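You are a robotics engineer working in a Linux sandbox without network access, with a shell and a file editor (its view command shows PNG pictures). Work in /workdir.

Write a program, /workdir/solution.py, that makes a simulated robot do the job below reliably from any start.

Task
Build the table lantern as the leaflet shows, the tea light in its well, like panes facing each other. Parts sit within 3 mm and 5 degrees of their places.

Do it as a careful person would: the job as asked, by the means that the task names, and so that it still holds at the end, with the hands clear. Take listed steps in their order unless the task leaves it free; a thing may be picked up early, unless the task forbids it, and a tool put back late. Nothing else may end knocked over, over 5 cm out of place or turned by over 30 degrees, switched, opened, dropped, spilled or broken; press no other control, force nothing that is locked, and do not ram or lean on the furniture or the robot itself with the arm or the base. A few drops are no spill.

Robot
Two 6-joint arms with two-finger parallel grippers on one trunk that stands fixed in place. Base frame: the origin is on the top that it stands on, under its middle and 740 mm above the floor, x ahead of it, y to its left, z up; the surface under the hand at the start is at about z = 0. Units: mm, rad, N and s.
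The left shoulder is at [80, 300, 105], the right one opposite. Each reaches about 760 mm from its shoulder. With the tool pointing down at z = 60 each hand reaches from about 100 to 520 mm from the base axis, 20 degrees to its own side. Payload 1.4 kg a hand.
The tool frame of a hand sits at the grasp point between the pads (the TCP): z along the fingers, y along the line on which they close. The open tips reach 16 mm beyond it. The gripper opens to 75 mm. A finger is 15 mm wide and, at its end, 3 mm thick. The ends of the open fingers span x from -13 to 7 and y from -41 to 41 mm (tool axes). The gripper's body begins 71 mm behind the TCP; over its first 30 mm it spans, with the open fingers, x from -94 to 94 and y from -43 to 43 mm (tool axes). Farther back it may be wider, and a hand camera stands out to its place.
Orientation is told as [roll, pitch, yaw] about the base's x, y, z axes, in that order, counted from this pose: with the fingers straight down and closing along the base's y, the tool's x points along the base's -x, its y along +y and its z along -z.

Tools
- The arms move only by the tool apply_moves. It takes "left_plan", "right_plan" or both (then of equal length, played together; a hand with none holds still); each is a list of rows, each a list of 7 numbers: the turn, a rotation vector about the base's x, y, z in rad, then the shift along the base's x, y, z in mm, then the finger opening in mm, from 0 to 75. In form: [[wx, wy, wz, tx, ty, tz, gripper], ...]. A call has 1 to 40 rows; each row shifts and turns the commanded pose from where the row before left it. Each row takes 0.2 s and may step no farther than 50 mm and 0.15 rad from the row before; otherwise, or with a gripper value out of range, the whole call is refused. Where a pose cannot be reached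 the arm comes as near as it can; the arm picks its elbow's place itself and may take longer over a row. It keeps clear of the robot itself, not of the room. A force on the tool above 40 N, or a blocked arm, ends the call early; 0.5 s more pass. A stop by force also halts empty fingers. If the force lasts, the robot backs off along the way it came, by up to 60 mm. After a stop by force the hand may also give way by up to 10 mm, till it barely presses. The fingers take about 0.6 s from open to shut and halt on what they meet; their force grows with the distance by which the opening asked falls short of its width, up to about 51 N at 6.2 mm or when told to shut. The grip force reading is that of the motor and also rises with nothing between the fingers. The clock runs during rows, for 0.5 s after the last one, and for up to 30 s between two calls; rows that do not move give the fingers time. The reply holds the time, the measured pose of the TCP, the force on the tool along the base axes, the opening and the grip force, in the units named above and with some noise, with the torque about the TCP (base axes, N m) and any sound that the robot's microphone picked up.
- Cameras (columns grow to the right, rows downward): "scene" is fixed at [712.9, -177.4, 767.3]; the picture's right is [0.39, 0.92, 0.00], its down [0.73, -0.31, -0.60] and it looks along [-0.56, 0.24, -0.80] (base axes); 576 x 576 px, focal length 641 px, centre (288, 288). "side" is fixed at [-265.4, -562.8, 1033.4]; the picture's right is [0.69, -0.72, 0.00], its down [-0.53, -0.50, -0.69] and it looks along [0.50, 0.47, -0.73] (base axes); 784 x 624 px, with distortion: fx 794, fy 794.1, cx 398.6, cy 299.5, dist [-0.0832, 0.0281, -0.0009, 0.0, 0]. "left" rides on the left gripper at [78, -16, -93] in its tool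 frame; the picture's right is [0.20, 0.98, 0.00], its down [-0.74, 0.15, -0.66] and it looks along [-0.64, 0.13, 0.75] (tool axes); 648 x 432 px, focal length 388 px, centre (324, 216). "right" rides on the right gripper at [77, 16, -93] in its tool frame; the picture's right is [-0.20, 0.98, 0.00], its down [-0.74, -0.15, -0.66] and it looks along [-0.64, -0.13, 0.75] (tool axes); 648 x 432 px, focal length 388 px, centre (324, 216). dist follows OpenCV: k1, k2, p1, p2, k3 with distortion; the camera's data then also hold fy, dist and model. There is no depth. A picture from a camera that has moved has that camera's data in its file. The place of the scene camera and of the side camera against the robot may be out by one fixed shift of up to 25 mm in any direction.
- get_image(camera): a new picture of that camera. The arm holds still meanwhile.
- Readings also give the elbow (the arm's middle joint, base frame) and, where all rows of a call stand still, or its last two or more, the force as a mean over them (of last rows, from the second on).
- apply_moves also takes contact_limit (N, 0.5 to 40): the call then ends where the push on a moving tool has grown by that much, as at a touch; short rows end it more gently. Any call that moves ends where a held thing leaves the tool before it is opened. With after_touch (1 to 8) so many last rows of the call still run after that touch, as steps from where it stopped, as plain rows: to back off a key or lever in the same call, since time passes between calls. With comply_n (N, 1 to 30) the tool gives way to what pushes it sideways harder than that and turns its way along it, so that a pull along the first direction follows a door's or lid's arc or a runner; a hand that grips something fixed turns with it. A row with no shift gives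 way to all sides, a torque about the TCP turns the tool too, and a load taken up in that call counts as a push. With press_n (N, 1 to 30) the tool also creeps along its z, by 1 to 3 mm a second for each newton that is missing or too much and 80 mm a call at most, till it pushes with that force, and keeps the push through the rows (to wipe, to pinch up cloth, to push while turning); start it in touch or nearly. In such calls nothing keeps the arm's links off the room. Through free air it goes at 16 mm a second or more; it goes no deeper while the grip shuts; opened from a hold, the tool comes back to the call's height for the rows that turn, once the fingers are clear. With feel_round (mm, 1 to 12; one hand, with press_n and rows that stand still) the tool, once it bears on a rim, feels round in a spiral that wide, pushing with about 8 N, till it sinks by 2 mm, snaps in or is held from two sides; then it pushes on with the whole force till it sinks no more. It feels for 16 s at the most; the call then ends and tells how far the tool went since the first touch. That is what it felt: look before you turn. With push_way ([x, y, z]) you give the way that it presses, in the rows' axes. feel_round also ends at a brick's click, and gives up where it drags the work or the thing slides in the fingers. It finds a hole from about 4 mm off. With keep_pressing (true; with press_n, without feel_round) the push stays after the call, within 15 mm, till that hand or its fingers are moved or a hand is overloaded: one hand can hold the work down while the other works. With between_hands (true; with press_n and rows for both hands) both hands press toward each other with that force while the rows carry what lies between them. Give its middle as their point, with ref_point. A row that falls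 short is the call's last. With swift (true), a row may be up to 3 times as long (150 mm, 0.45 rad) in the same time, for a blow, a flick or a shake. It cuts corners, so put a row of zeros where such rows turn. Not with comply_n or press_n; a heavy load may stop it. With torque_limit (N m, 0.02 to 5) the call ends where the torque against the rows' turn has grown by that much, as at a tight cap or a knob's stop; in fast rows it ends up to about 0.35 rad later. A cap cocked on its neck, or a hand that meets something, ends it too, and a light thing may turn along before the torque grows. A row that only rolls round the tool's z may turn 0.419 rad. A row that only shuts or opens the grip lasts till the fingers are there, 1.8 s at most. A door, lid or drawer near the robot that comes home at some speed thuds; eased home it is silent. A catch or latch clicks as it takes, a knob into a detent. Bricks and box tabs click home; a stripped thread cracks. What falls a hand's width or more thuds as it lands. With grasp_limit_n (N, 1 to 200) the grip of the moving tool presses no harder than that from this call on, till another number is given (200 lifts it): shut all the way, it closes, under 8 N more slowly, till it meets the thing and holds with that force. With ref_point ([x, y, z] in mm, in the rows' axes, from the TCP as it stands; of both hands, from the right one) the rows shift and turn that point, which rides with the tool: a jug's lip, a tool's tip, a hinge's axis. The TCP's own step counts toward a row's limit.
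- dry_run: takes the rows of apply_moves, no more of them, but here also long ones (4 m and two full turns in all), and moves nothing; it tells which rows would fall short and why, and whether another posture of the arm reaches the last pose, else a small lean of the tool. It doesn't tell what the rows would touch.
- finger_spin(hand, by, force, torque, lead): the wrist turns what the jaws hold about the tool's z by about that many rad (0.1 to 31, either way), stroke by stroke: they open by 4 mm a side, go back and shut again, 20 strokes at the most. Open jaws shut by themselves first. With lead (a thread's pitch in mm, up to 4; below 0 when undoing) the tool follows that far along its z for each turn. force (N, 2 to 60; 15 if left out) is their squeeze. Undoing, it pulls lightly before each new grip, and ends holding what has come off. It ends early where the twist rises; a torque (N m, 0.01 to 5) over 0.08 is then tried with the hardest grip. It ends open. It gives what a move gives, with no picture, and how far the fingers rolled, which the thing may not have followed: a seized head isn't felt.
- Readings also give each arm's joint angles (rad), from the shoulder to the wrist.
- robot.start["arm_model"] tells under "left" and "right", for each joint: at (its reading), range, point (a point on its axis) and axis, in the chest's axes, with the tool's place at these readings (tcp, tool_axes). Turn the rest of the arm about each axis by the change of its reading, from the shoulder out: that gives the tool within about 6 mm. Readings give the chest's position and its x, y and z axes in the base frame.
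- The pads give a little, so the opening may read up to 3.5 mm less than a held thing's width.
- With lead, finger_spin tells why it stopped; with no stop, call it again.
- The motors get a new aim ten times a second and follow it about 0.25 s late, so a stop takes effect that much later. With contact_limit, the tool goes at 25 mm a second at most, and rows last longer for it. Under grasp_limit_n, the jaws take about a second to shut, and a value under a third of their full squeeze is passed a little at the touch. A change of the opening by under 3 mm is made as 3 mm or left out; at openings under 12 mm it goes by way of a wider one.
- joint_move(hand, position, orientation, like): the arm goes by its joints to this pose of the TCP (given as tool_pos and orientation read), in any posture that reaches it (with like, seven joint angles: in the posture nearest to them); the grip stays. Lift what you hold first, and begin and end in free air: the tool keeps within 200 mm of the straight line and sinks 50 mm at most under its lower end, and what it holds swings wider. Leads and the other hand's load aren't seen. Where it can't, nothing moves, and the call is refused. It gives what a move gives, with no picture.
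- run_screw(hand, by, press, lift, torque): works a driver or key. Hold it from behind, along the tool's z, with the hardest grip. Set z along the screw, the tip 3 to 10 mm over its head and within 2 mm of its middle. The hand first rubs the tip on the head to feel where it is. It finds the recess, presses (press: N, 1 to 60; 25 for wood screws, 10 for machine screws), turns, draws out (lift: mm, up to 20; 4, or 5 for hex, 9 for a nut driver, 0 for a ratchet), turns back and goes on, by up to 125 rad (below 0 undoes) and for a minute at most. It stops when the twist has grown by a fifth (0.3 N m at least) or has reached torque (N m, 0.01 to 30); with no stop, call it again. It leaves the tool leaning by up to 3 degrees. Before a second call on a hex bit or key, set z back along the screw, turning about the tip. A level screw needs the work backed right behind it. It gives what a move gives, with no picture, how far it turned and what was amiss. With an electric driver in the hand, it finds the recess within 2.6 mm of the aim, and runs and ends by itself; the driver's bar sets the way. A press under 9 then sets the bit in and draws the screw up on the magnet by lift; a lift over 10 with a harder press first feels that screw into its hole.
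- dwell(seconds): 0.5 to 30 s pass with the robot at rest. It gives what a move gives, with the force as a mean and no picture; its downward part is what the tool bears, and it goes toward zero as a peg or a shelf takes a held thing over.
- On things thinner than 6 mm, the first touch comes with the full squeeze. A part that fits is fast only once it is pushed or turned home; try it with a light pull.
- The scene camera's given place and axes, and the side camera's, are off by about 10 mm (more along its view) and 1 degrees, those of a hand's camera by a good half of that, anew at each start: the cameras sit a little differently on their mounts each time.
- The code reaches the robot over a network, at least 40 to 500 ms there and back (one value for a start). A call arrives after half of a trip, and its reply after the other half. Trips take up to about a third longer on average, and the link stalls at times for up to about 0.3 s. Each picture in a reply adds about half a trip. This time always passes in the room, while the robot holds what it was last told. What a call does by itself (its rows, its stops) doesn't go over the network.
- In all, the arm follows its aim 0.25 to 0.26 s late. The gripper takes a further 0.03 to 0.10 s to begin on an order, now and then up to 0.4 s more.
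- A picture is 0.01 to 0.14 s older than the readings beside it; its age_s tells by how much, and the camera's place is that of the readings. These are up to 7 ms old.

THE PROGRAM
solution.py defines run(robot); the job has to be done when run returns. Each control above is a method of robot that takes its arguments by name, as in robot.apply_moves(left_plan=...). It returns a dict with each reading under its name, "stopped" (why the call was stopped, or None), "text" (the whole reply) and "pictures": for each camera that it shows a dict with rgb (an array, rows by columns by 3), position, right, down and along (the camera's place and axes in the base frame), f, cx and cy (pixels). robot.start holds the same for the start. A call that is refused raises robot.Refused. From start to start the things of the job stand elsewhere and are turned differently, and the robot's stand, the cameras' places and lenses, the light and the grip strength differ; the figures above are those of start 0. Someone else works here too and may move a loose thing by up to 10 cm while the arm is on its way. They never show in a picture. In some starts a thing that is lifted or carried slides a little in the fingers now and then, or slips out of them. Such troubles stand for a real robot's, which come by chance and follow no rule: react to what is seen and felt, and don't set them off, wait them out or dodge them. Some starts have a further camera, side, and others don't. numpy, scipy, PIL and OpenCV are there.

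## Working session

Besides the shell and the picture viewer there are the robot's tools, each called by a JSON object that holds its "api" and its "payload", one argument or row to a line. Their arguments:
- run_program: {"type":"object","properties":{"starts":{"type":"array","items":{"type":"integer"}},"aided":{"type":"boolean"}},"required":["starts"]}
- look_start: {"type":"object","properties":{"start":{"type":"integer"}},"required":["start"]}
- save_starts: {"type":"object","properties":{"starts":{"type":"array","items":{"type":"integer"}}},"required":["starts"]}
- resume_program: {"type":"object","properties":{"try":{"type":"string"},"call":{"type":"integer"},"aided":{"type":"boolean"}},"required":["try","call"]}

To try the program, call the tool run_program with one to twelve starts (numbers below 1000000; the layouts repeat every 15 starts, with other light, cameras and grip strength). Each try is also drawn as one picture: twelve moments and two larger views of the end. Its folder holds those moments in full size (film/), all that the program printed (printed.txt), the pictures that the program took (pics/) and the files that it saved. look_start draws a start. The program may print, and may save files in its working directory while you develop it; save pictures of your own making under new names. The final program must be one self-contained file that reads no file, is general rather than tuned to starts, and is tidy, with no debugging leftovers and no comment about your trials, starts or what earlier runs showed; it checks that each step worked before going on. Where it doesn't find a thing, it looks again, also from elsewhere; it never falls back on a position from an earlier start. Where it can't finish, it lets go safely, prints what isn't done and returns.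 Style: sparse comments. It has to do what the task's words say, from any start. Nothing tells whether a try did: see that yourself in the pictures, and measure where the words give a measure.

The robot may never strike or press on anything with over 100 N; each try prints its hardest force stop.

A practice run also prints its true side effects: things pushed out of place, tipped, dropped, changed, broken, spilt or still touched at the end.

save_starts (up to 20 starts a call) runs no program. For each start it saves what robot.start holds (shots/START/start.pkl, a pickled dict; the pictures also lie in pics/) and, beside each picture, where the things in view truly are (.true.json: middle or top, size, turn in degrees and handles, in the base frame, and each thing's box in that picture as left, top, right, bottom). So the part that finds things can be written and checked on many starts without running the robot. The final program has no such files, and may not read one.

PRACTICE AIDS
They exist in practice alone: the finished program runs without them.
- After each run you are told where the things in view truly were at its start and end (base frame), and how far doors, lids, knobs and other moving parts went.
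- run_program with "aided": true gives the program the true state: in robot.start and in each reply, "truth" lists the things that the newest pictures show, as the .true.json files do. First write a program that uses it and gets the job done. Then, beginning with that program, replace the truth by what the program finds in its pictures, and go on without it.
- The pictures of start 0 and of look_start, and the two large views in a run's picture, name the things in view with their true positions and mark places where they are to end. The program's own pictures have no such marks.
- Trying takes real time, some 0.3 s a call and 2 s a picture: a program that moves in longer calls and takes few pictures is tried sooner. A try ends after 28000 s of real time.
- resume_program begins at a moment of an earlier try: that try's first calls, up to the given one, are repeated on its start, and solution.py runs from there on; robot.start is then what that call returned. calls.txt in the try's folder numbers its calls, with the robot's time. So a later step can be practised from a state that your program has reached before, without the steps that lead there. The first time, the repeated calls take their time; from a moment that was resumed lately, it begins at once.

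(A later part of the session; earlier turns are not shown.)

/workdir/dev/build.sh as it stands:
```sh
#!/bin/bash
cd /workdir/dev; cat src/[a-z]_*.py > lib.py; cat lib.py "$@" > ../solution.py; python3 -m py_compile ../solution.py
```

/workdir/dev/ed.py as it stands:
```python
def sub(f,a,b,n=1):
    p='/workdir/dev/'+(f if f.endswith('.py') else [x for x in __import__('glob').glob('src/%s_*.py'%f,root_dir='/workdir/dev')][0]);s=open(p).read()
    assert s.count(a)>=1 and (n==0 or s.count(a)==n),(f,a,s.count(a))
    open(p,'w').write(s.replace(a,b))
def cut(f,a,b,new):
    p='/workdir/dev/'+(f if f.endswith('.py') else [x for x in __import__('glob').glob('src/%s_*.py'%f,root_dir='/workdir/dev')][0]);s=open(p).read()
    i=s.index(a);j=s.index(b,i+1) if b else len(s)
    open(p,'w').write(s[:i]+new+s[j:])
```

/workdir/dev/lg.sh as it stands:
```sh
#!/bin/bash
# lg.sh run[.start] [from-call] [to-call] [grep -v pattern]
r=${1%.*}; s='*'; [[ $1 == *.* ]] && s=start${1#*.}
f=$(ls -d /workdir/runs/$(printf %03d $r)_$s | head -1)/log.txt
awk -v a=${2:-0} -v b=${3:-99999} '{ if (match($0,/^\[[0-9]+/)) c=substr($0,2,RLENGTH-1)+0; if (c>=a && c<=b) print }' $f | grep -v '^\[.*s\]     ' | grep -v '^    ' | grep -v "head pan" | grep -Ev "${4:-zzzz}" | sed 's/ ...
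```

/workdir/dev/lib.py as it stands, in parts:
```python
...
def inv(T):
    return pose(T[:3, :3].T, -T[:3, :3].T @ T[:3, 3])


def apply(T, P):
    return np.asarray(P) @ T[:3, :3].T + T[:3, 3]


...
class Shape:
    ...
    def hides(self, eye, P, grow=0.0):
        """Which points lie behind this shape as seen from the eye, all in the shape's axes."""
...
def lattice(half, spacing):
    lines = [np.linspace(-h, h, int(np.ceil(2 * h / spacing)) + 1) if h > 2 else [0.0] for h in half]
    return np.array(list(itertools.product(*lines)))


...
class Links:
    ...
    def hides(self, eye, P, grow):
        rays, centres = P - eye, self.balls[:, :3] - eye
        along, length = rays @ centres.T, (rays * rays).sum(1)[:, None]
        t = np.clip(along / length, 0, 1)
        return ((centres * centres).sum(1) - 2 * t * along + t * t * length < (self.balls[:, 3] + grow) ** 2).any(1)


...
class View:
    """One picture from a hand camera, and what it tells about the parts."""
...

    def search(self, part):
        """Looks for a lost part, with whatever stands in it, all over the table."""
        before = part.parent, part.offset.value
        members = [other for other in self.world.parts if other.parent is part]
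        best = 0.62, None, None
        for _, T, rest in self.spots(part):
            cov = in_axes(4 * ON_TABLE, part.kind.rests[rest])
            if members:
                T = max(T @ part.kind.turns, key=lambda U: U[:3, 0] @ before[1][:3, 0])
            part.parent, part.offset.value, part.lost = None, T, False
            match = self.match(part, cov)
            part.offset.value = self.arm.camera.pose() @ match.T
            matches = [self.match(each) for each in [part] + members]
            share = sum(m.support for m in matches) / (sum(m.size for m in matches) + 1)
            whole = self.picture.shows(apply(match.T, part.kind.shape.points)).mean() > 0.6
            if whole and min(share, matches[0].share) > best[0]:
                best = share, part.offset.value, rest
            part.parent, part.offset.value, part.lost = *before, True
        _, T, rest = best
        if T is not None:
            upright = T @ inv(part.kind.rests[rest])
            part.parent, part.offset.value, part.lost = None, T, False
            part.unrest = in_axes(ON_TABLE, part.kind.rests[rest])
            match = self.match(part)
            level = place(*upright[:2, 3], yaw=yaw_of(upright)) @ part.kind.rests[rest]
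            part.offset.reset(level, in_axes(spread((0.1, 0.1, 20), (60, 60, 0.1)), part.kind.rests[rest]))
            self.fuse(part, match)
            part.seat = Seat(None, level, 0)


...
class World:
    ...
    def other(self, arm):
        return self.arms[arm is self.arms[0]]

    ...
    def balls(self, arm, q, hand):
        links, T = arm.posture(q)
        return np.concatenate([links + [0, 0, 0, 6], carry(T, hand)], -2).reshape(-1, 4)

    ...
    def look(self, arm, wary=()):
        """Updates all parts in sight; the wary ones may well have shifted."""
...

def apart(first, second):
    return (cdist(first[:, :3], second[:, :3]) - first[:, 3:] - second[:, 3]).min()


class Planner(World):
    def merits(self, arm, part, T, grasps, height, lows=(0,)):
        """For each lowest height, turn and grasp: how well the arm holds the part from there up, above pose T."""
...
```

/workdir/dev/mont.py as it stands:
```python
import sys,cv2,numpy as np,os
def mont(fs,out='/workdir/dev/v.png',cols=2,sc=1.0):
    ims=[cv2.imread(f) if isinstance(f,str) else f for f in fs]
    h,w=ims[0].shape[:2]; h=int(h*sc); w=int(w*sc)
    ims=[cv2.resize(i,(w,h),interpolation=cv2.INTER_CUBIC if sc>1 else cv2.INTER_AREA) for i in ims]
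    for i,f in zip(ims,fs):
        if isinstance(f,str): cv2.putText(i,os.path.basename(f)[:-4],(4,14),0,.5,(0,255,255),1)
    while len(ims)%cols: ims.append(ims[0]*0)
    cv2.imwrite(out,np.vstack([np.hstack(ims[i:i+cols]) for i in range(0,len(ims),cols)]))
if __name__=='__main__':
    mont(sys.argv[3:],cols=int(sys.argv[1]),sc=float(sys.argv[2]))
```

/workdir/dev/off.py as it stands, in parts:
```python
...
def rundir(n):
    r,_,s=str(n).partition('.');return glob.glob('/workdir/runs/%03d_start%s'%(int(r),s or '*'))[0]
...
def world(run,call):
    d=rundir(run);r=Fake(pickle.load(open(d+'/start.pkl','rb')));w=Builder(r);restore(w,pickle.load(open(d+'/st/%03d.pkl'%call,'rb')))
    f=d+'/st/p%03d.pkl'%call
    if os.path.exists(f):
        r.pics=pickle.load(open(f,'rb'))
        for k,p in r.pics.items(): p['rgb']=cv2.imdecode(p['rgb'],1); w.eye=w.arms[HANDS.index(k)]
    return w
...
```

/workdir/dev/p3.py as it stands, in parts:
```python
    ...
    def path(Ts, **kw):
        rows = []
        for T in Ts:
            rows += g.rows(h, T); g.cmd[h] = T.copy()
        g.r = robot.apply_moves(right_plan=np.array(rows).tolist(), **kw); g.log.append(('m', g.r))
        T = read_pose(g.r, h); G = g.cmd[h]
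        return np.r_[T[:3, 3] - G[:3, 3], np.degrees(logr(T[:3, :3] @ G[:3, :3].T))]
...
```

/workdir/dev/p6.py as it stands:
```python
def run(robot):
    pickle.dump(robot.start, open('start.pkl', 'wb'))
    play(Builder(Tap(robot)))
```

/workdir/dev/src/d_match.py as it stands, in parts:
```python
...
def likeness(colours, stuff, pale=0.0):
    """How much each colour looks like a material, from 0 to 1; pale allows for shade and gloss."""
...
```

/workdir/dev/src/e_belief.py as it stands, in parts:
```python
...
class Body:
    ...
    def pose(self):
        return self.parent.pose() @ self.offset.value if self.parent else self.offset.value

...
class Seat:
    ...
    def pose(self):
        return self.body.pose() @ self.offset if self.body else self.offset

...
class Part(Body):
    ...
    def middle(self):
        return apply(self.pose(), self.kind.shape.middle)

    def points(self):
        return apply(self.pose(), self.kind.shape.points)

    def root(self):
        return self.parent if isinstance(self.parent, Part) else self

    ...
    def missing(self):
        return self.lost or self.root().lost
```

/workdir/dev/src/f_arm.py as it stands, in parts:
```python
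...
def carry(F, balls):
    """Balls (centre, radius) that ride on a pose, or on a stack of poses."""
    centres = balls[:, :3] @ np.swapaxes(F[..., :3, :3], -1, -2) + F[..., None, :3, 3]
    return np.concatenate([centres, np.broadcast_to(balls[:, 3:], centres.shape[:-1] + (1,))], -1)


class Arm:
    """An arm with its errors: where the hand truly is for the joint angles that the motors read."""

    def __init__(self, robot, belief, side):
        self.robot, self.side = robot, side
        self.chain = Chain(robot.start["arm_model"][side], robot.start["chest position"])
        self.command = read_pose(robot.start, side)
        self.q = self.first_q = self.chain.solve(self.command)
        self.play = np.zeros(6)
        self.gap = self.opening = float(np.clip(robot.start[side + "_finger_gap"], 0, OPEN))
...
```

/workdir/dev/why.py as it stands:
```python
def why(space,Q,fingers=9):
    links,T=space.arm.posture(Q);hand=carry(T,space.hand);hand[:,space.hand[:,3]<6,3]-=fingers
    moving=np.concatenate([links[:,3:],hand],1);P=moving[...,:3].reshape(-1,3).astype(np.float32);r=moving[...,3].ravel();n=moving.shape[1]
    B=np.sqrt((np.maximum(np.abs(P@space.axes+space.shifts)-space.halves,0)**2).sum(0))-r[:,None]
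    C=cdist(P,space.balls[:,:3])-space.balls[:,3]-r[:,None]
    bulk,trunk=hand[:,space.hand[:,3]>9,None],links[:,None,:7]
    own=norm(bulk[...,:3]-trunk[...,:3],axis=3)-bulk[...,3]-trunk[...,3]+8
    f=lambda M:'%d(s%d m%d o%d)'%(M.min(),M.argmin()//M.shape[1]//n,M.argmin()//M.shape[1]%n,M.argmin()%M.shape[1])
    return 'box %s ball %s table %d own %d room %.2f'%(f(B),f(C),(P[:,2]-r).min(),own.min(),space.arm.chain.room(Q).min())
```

View /workdir/dev/v.png

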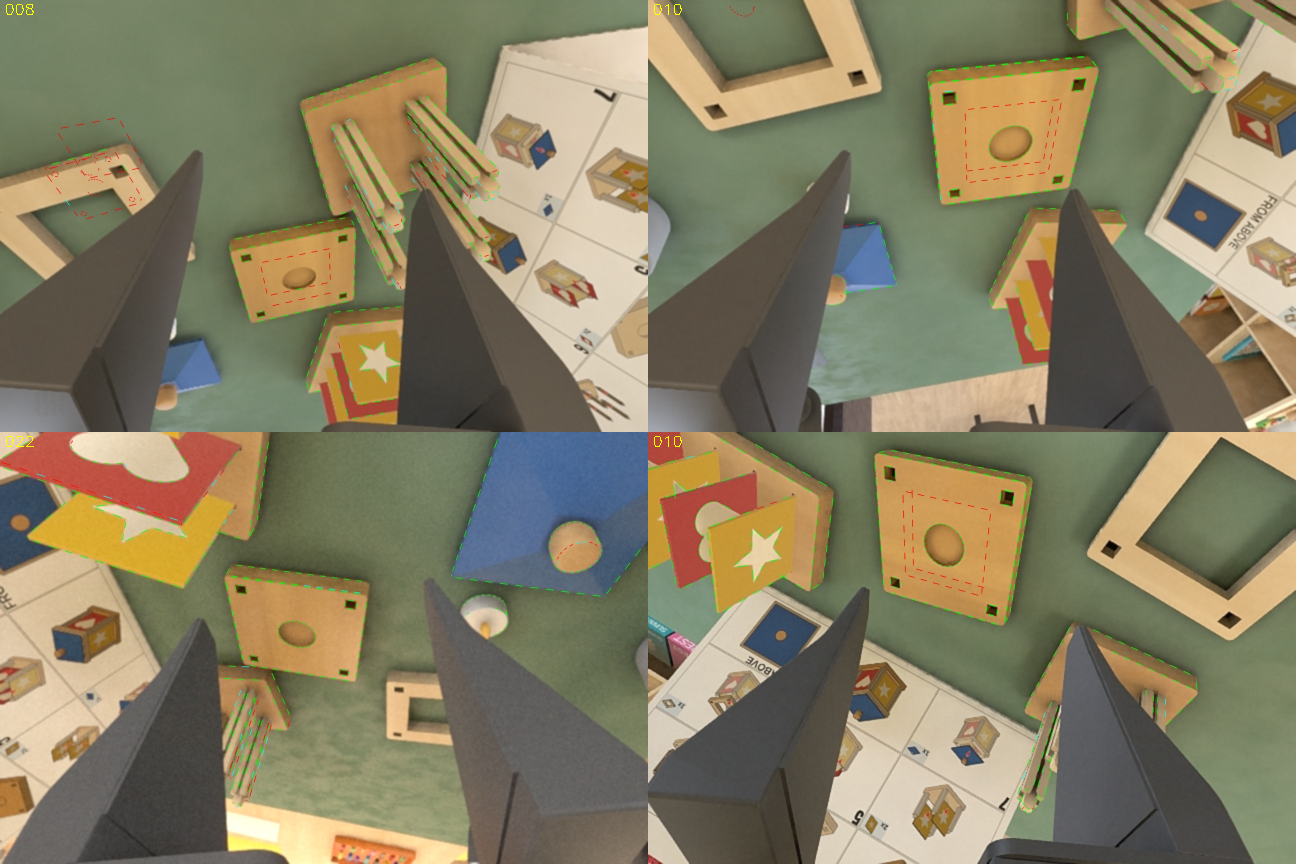

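```bash
cd /workdir/dev && cat > /tmp/e.py <<'EOF'
from ed import *
sub('j','''def apart(first, second):
    return (cdist(first[:, :3], second[:, :3]) - first[:, 3:] - second[:, 3]).min()


''','')
sub('f','''class Arm:
''','''def apart(first, second):
    return (cdist(first[:, :3], second[:, :3]) - first[:, 3:] - second[:, 3]).min()


class Arm:
''')
sub('e','''    def root(self):''','''    def balls(self):
        return carry(self.pose(), self.kind.shape.balls)

    def root(self):''')
sub('h','''    def search(self, part):''','''    def plausible(self, part):
        """Whether the part is clear of the others, and the table shows just where the part leaves it open."""
        shape, back = part.kind.shape, inv(part.pose())
        P = apply(part.pose(), shape.middle + lattice(0.42 * np.ptp(shape.points, axis=0), 10)) * [1, 1, 0]
        seen, colours = self.colours(P, part)
        hidden = shape.hides(apply(back, self.arm.camera.pose()[:3, 3]), apply(back, P[seen]))
        others = [other for other in self.world.parts if other.root() is not part and not other.missing()]
        return ((hidden == (likeness(colours, "table") > 0.5)).sum() < 0.12 * len(seen)
                and all(apart(part.balls(), other.balls()) > -14 for other in others))

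    def search(self, part):''')
sub('h','''if whole and min(share, matches[0].share) > best[0]:''','''if whole and min(share, matches[0].share) > best[0] and self.plausible(part):''')
EOF
python3 /tmp/e.py 2>&1 || PYTHONPATH=. python3 /tmp/e.py; ./build.sh debug.py p6.py
cat > t_surv.py <<'EOF'
exec(open('/workdir/dev/off.py').read())
_p=View.plausible
def pl(self,part):
    shape, back = part.kind.shape, inv(part.pose())
    P = apply(part.pose(), shape.middle + lattice(0.42 * np.ptp(shape.points, axis=0), 10)) * [1, 1, 0]
    seen, colours = self.colours(P, part)
    hidden = shape.hides(apply(back, self.arm.camera.pose()[:3, 3]), apply(back, P[seen]))
    others = [other for other in self.world.parts if other.root() is not part and not other.missing()]
    r=_p(self,part)
    out.append('%s %.2f/%d %s%s'%(part.kind.name[:6],(hidden == (likeness(colours, "table") > 0.5)).mean(),len(seen),round(min([apart(part.balls(), o.balls()) for o in others]+[99])),'' if r else ' REJ'+str(part.middle().round())))
    return r
View.plausible=pl
def log(*a): pass
for run in sys.argv[1:]:
    d=rundir(run); out=[]
    for f in sorted(glob.glob(d+'/st/[0-9]*.pkl'))[:8]:
        c=int(os.path.basename(f)[:-4]); w=world(run,c)
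        if not any(p.lost for p in w.parts): continue
        w.look(w.eye)
    print(run,'; '.join(out))
EOF
python3 t_surv.py 26.9 26.10 26.11 26.12 26.13 26.14 26.19 26.20 23.2 23.4 23.5 23.6 23.7 23.8 2>&1 | cut -c1-400 | head -30
```

```text
Traceback (most recent call last):
  File "/tmp/e.py", line 1, in <module>
    from ed import *
ModuleNotFoundError: No module named 'ed'
26.9 post h 0.00/252 99; top fr 0.00/414 17; base 0.00/507 24; roof 0.00/774 75; tea li 0.00/125 18; pane h 0.00/289 45
26.10 post h 0.00/220 99; base 0.00/507 69; top fr 0.01/378 43; roof 0.00/834 99; tea li 0.00/125 74; pane h 0.00/177 21
26.11 top fr 0.32/507 99 REJ[355.  48.  12.]; base 0.00/507 99; post h 0.00/276 18; pane h 0.00/204 39; roof 0.00/396 69; base 0.00/168 -17 REJ[350.  43.  10.]; tea li 0.00/125 18
26.12 top fr 0.00/397 99; post h 0.00/264 34; base 0.00/504 47; pane h 0.00/183 15; roof 0.00/636 35; tea li 0.01/125 71
26.13 top fr 0.08/459 99; post h 0.00/234 24; base 0.00/507 20; pane h 0.00/207 38; roof 0.00/840 70; tea li 0.00/125 67
26.14 post h 0.00/279 99; base 0.00/477 69; top fr 0.01/456 46; roof 0.00/828 87; pane h 0.00/125 70; tea li 0.08/125 44
26.19 top fr 0.09/390 99; base 0.00/507 89; post h 0.00/276 40; tea li 0.11/125 37; roof 0.03/864 17; pane h 0.00/162 14
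26.20 post h 0.00/226 99; top fr 0.38/507 52 REJ[316.  -1.  13.]; base 0.00/507 52; pane h 0.00/180 57; roof 0.00/810 64; tea li 0.00/125 28
23.2 post h 0.00/231 99; base 0.00/507 69; roof 0.00/738 80; pane h 0.00/156 71; tea li 0.00/125 39; top fr 0.12/450 50 REJ[109. 127.   9.]
23.4 top fr 0.07/336 99; base 0.00/507 89; post h 0.00/279 40; tea li 0.09/125 37; pane h 0.00/174 13; roof 0.00/732 16
23.5 post h 0.00/256 99; pane h 0.00/198 99; base 0.00/507 52; top fr 0.07/489 45; roof 0.00/732 64; tea li 0.00/125 28
23.6 top fr 0.36/507 99 REJ[314.  -4.  12.]; top fr 0.37/507 99 REJ[313.  -4.  12.]; base 0.00/507 99; base 0.00/507 99; post h 0.00/294 94; pane h 0.00/150 32; roof 0.00/864 71; top fr 0.01/420 26; tea li 0.00/125 62
23.7 base 0.00/507 99; post h 0.00/285 61; pane h 0.00/123 56; roof 0.08/864 53; tea li 0.14/125 26 REJ[219. -95.  20.]; top fr 0.02/387 25
23.8 post h 0.00/247 99; base 0.00/507 57; top fr 0.03/480 82; roof 0.00/858 67; tea li 0.00/125 34; pane h 0.00/255 35
```

```bash
cd /workdir/dev && cat > /tmp/e.py <<'EOF'
from ed import *
sub('h','''        P = apply(part.pose(), shape.middle + lattice(0.42 * np.ptp(shape.points, axis=0), 10)) * [1, 1, 0]
''','''        P = apply(part.pose(), shape.middle + lattice(0.42 * np.ptp(shape.points, axis=0), 10))
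        P[:, 2] = part.points()[:, 2].min()
''')
sub('h','0.12 * len(seen)','0.16 * len(seen)')
EOF
PYTHONPATH=. python3 /tmp/e.py; ./build.sh debug.py p6.py
sed -i 's/10)) \* \[1, 1, 0\]/10)); P[:,2]=part.points()[:,2].min()/' t_surv.py
python3 t_surv.py 26.11 26.13 26.14 26.19 26.20 23.2 23.4 23.5 23.6 23.7 2>&1 | cut -c1-400 | head -30; W=260 N=40 ./lg.sh 23.4 100 135
```

```text
26.11 top fr 0.37/507 99 REJ[355.  48.  12.]; base 0.00/507 99; post h 0.00/276 18; pane h 0.00/195 39; roof 0.00/396 69; base 0.00/168 -17 REJ[350.  43.  10.]; tea li 0.00/125 18
26.13 top fr 0.07/461 99; post h 0.00/231 24; base 0.00/507 20; pane h 0.00/207 38; roof 0.00/840 70; tea li 0.00/125 67
26.14 post h 0.00/271 99; base 0.00/477 69; top fr 0.01/456 46; roof 0.00/825 87; pane h 0.00/123 70; tea li 0.00/125 44
26.19 top fr 0.10/393 99; base 0.00/507 89; post h 0.00/276 40; tea li 0.00/125 37; roof 0.08/864 17; pane h 0.03/120 14; pane h 0.00/162 14
26.20 post h 0.00/240 99; top fr 0.38/507 52 REJ[316.  -1.  13.]; base 0.00/507 52; pane h 0.00/174 57; roof 0.00/810 64; tea li 0.00/125 28
23.2 post h 0.00/241 99; base 0.00/507 69; roof 0.00/738 80; pane h 0.00/153 71; tea li 0.00/125 39; top fr 0.13/450 50
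23.4 top fr 0.13/339 99; base 0.00/507 89; post h 0.00/276 40; tea li 0.00/125 37; pane h 0.00/174 13; roof 0.00/732 16
23.5 post h 0.00/276 99; pane h 0.00/159 99; base 0.00/507 52; top fr 0.06/489 45; roof 0.00/726 64; tea li 0.00/125 28
23.6 top fr 0.35/507 99 REJ[314.  -4.  12.]; top fr 0.35/507 99 REJ[313.  -4.  12.]; base 0.00/507 99; base 0.00/507 99; post h 0.00/285 94; pane h 0.00/150 32; roof 0.08/864 71; top fr 0.00/423 26; tea li 0.00/125 62
23.7 base 0.00/507 99; post h 0.00/270 61; pane h 0.00/123 56; roof 0.08/864 53; tea li 0.00/125 26; top fr 0.04/384 25
[100 150s] look left pane h 0.92/32; post 0.64/77; star p 0.78/31 
[100 150s] hold: pad [0.1 0.1 87.2] up in tool [-35.4 -0.3]
[100 150s] INSERTED [0.2 -0.2] low 0
[102 153s] fingers left 42 -> 42.4 0.1 moved [0 -0.1 0 ]
[103 156s] glide left z 137.6 err [1.1 -1 -4.3] [0.4 0.5 0 ] lead [3 -23 9 -3 4 4] F [0.5, -0.3, -0.9] gap 42.4
[104 156s] look left pane h 0.93/26; heart 0.86/6; star p 0.78/9; heart 0.85/7; star p 0.79/32; post 0.67/63 
[105 156s] look right base 0.86/51; pane h 0.87/16; tea li 0.85/7; star p 0.74/26; heart 0.85/52; star p 0.78/31; post 0.82/55 
[105 156s] DELIVERED post [0 0.1 0.1 -0.2 -0.1 -0.1] 
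[105 156s] CHOOSE post left pad [0 0 88] lean 25 seat [-52 -52 9] rt 0.2
[106 160s] travel left [406 98 178] q [-0.5 0.11 1.35 1.23 -0.24 -0.58] lead [2 -17 12 -1 -7 -10] rt 2.6 dt 4.7
[107 160s] look left post h 0.93/11; pane h 0.89/8; post 0.77/73; post 0.75/34; star p 0.83/10; post 0.57/28; !post 0.52/31 
[108 163s] travel left [380 142 151] q [-0.5 0.11 1.35 1.23 -0.24 -0.58] lead [3 -9 10 -8 -4 -5] rt 1.8 dt 2.8
[109 163s] look left post h 0.94/23; post 0.76/39; post 0.66/57; !post 0.35/24 
[110 165s] glide left z 122.9 err [0.1 -0.6 1.2] [-0 -0.2 -0.1] lead [4 8 9 -6 3 2] F [-2.5, 0.3, 0.7] gap 42.4
[111 165s] look left post h 0.94/26; post 0.80/35; post 0.68/79; !post 0.26/24 LOST: post
[112 167s] glide left z 107.0 err [0 0.9 -0.2] [0.2 -0.2 0.1] lead [4 11 4 -1 7 3] F [1.7, -2.4, 2.2] gap 42.4
[113 168s] glide left z 106.6 err [-0 1.1 -0.6] [0.1 -0.1 0.1] lead [3 13 -9 7 10 1] F [-2.3, 1.1, -0.5] gap 42.4
[114 169s] glide left z 105.5 err [-0.1 -0.1 -1.7] [-0.2 0.4 0 ] lead [-1 9 -8 5 3 -2] F [-3.1, 1.9, -1.7] gap 42.4
[115 170s] glide left z 106.2 err [-0.2 -0.3 -1 ] [0 0.2 -0 ] lead [-2 -9 -2 1 -2 4] F [6.2, -3.1, 1.2] gap 42.4
[117 173s] fingers left 0.0 -> 17.4 31.0 moved [-0.1 -0.6 -0 ]
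[118 175s] glide left z 135.4 err [-0.7 0.2 -2.6] [0.2 0.3 -0.1] lead [1 4 -9 5 1 3] F [-2.6, 1.2, -1.5] gap 17.4
[119 175s] look left post h 0.96/23; post 0.69/76; post 0.80/73; !post 0.25/6 LOST: post
[119 175s] hold: pad [-0.9 -0.1 86.9] up in tool [-25.7 -0.3]
[120 182s] travel right [351 -418 240] q [-0.36 0.13 0.99 1.68 0.04 0.09] lead [-2 5 -5 5 -3 -5] rt 8.7 dt 7.1
[121 185s] travel left [361 16 174] q [-0.92 0.46 0.95 1.27 0.27 0.55] lead [-4 10 -8 5 7 5] rt 4.8 dt 3.5
[122 185s] look left pane h 0.85/20; base 0.87/11; post 0.65/76; post 0.62/10; heart 0.88/14; star p 0.67/13; heart 0.69/15; star p 0.71/22 LOST: post
[123 189s] travel left [321 -63 134] q [-0.92 0.47 0.94 1.28 0.27 0.55] lead [-6 -9 15 -11 3 2] rt 4.3 dt 4.1
[124 189s] look left roof 0.95/11; pane h 0.86/24; base 0.84/13; post 0.77/75; post 0.80/100; star p 0.78/40; !heart 0.55/20 LOST: post
[125 196s] travel right [226 -132 115] q [0.18 -0.74 2.54 0.53 -0.65 1.25] lead [3 -7 12 -8 -10 5] rt 7.8 dt 6.9
[126 196s] look right roof 0.93/24; pane h 0.96/39; base 0.87/46; post 0.79/46; tea li 0.87/7; post 0.73/30; heart 0.68/11; star p 0.85/22; heart 0.75/24; star p 0.79/19 LOST: post
[127 196s] look left roof 0.95/11; pane h 0.86/24; base 0.84/13; post 0.73/77; post 0.80/100; star p 0.78/40; !heart 0.54/20 LOST: post
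[128 199s] glide left z 116.1 err [-1.2 -0.7 -3.7] [0.2 0.6 -0.5] lead [-6 -17 11 -13 -11 -9] F [4.2, -5.2, 3.0] gap 17.4
[129 199s] look right roof 0.93/24; pane h 0.96/39; base 0.86/42; post 0.78/45; tea li 0.88/7; post 0.77/28; heart 0.69/11; star p 0.84/23; heart 0.76/24; star p 0.79/19 LOST: post
[130 199s] look left roof 0.92/14; base 0.84/18; pane h 0.86/24; post 0.74/77; post 0.80/99; heart 0.66/17; star p 0.77/42 LOST: post
[130 199s] hold: pad [0.3 0 88.2] up in tool [-25 -0.1]
[131 201s] glide left z 119.8 err [-0.2 0.1 0 ] [0 -0.3 0.1] lead [2 -13 4 -4 -5 -6] F [5.8, -7.0, 1.8] gap 17.4
[132 202s] glide left z 114.5 err [-0.4 -0.1 -0.3] [0.1 -0.2 -0.3] lead [2 7 1 -2 2 -2] F [-2.1, 0.9, -1.4] gap 17.4
[133 203s] glide left z 110.1 err [0.3 0.7 0.7] [-0 0.1 0.2] lead [1 5 4 -5 3 -0] F [3.0, -1.3, 1.3] gap 17.4
[134 204s] glide left z 104.9 err [1.1 1.2 -0.2] [0 0.1 0.3] lead [-0 6 3 -6 -3 4] F [3.2, -3.1, 3.7] gap 17.4
[135 205s] glide left z 104.6 err [0.7 0.5 1.4] [-0 0 0.1] lead [-5 2 10 -13 -5 4] F [1.2, -1.7, 3.3] gap 17.4
```

```bash
cd /workdir/dev && python3 mont.py 2 0.5 ../runs/023_start4/ov/107.jpg ../runs/023_start4/ov/111.jpg
```

```text
(no output)
```

View /workdir/dev/v.png

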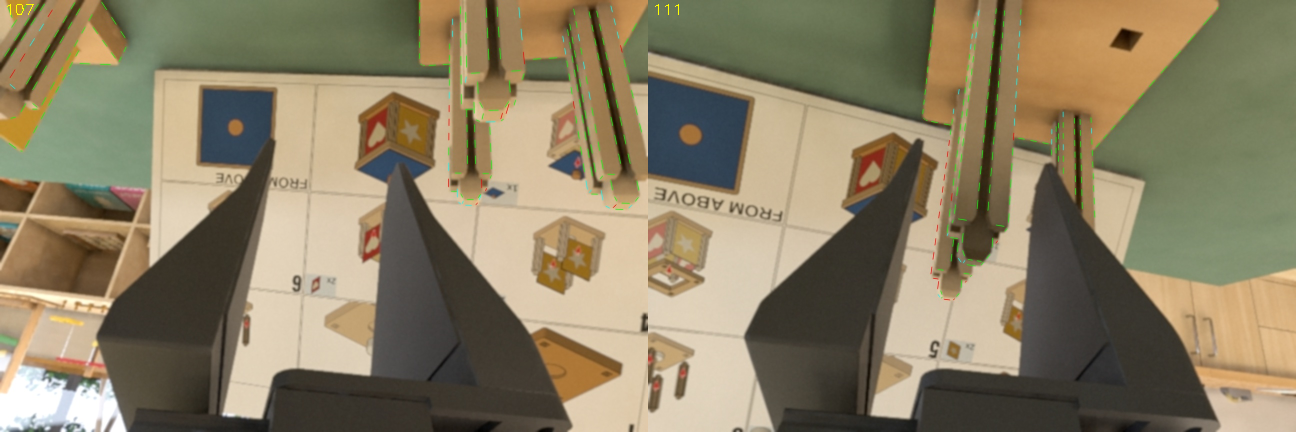

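```bash
cd /workdir/dev && sed -i 's/0.16 \* len(seen)/0.18 * len(seen)/' src/h_view.py && ./build.sh debug.py p6.py
```

```text
(no output)
```

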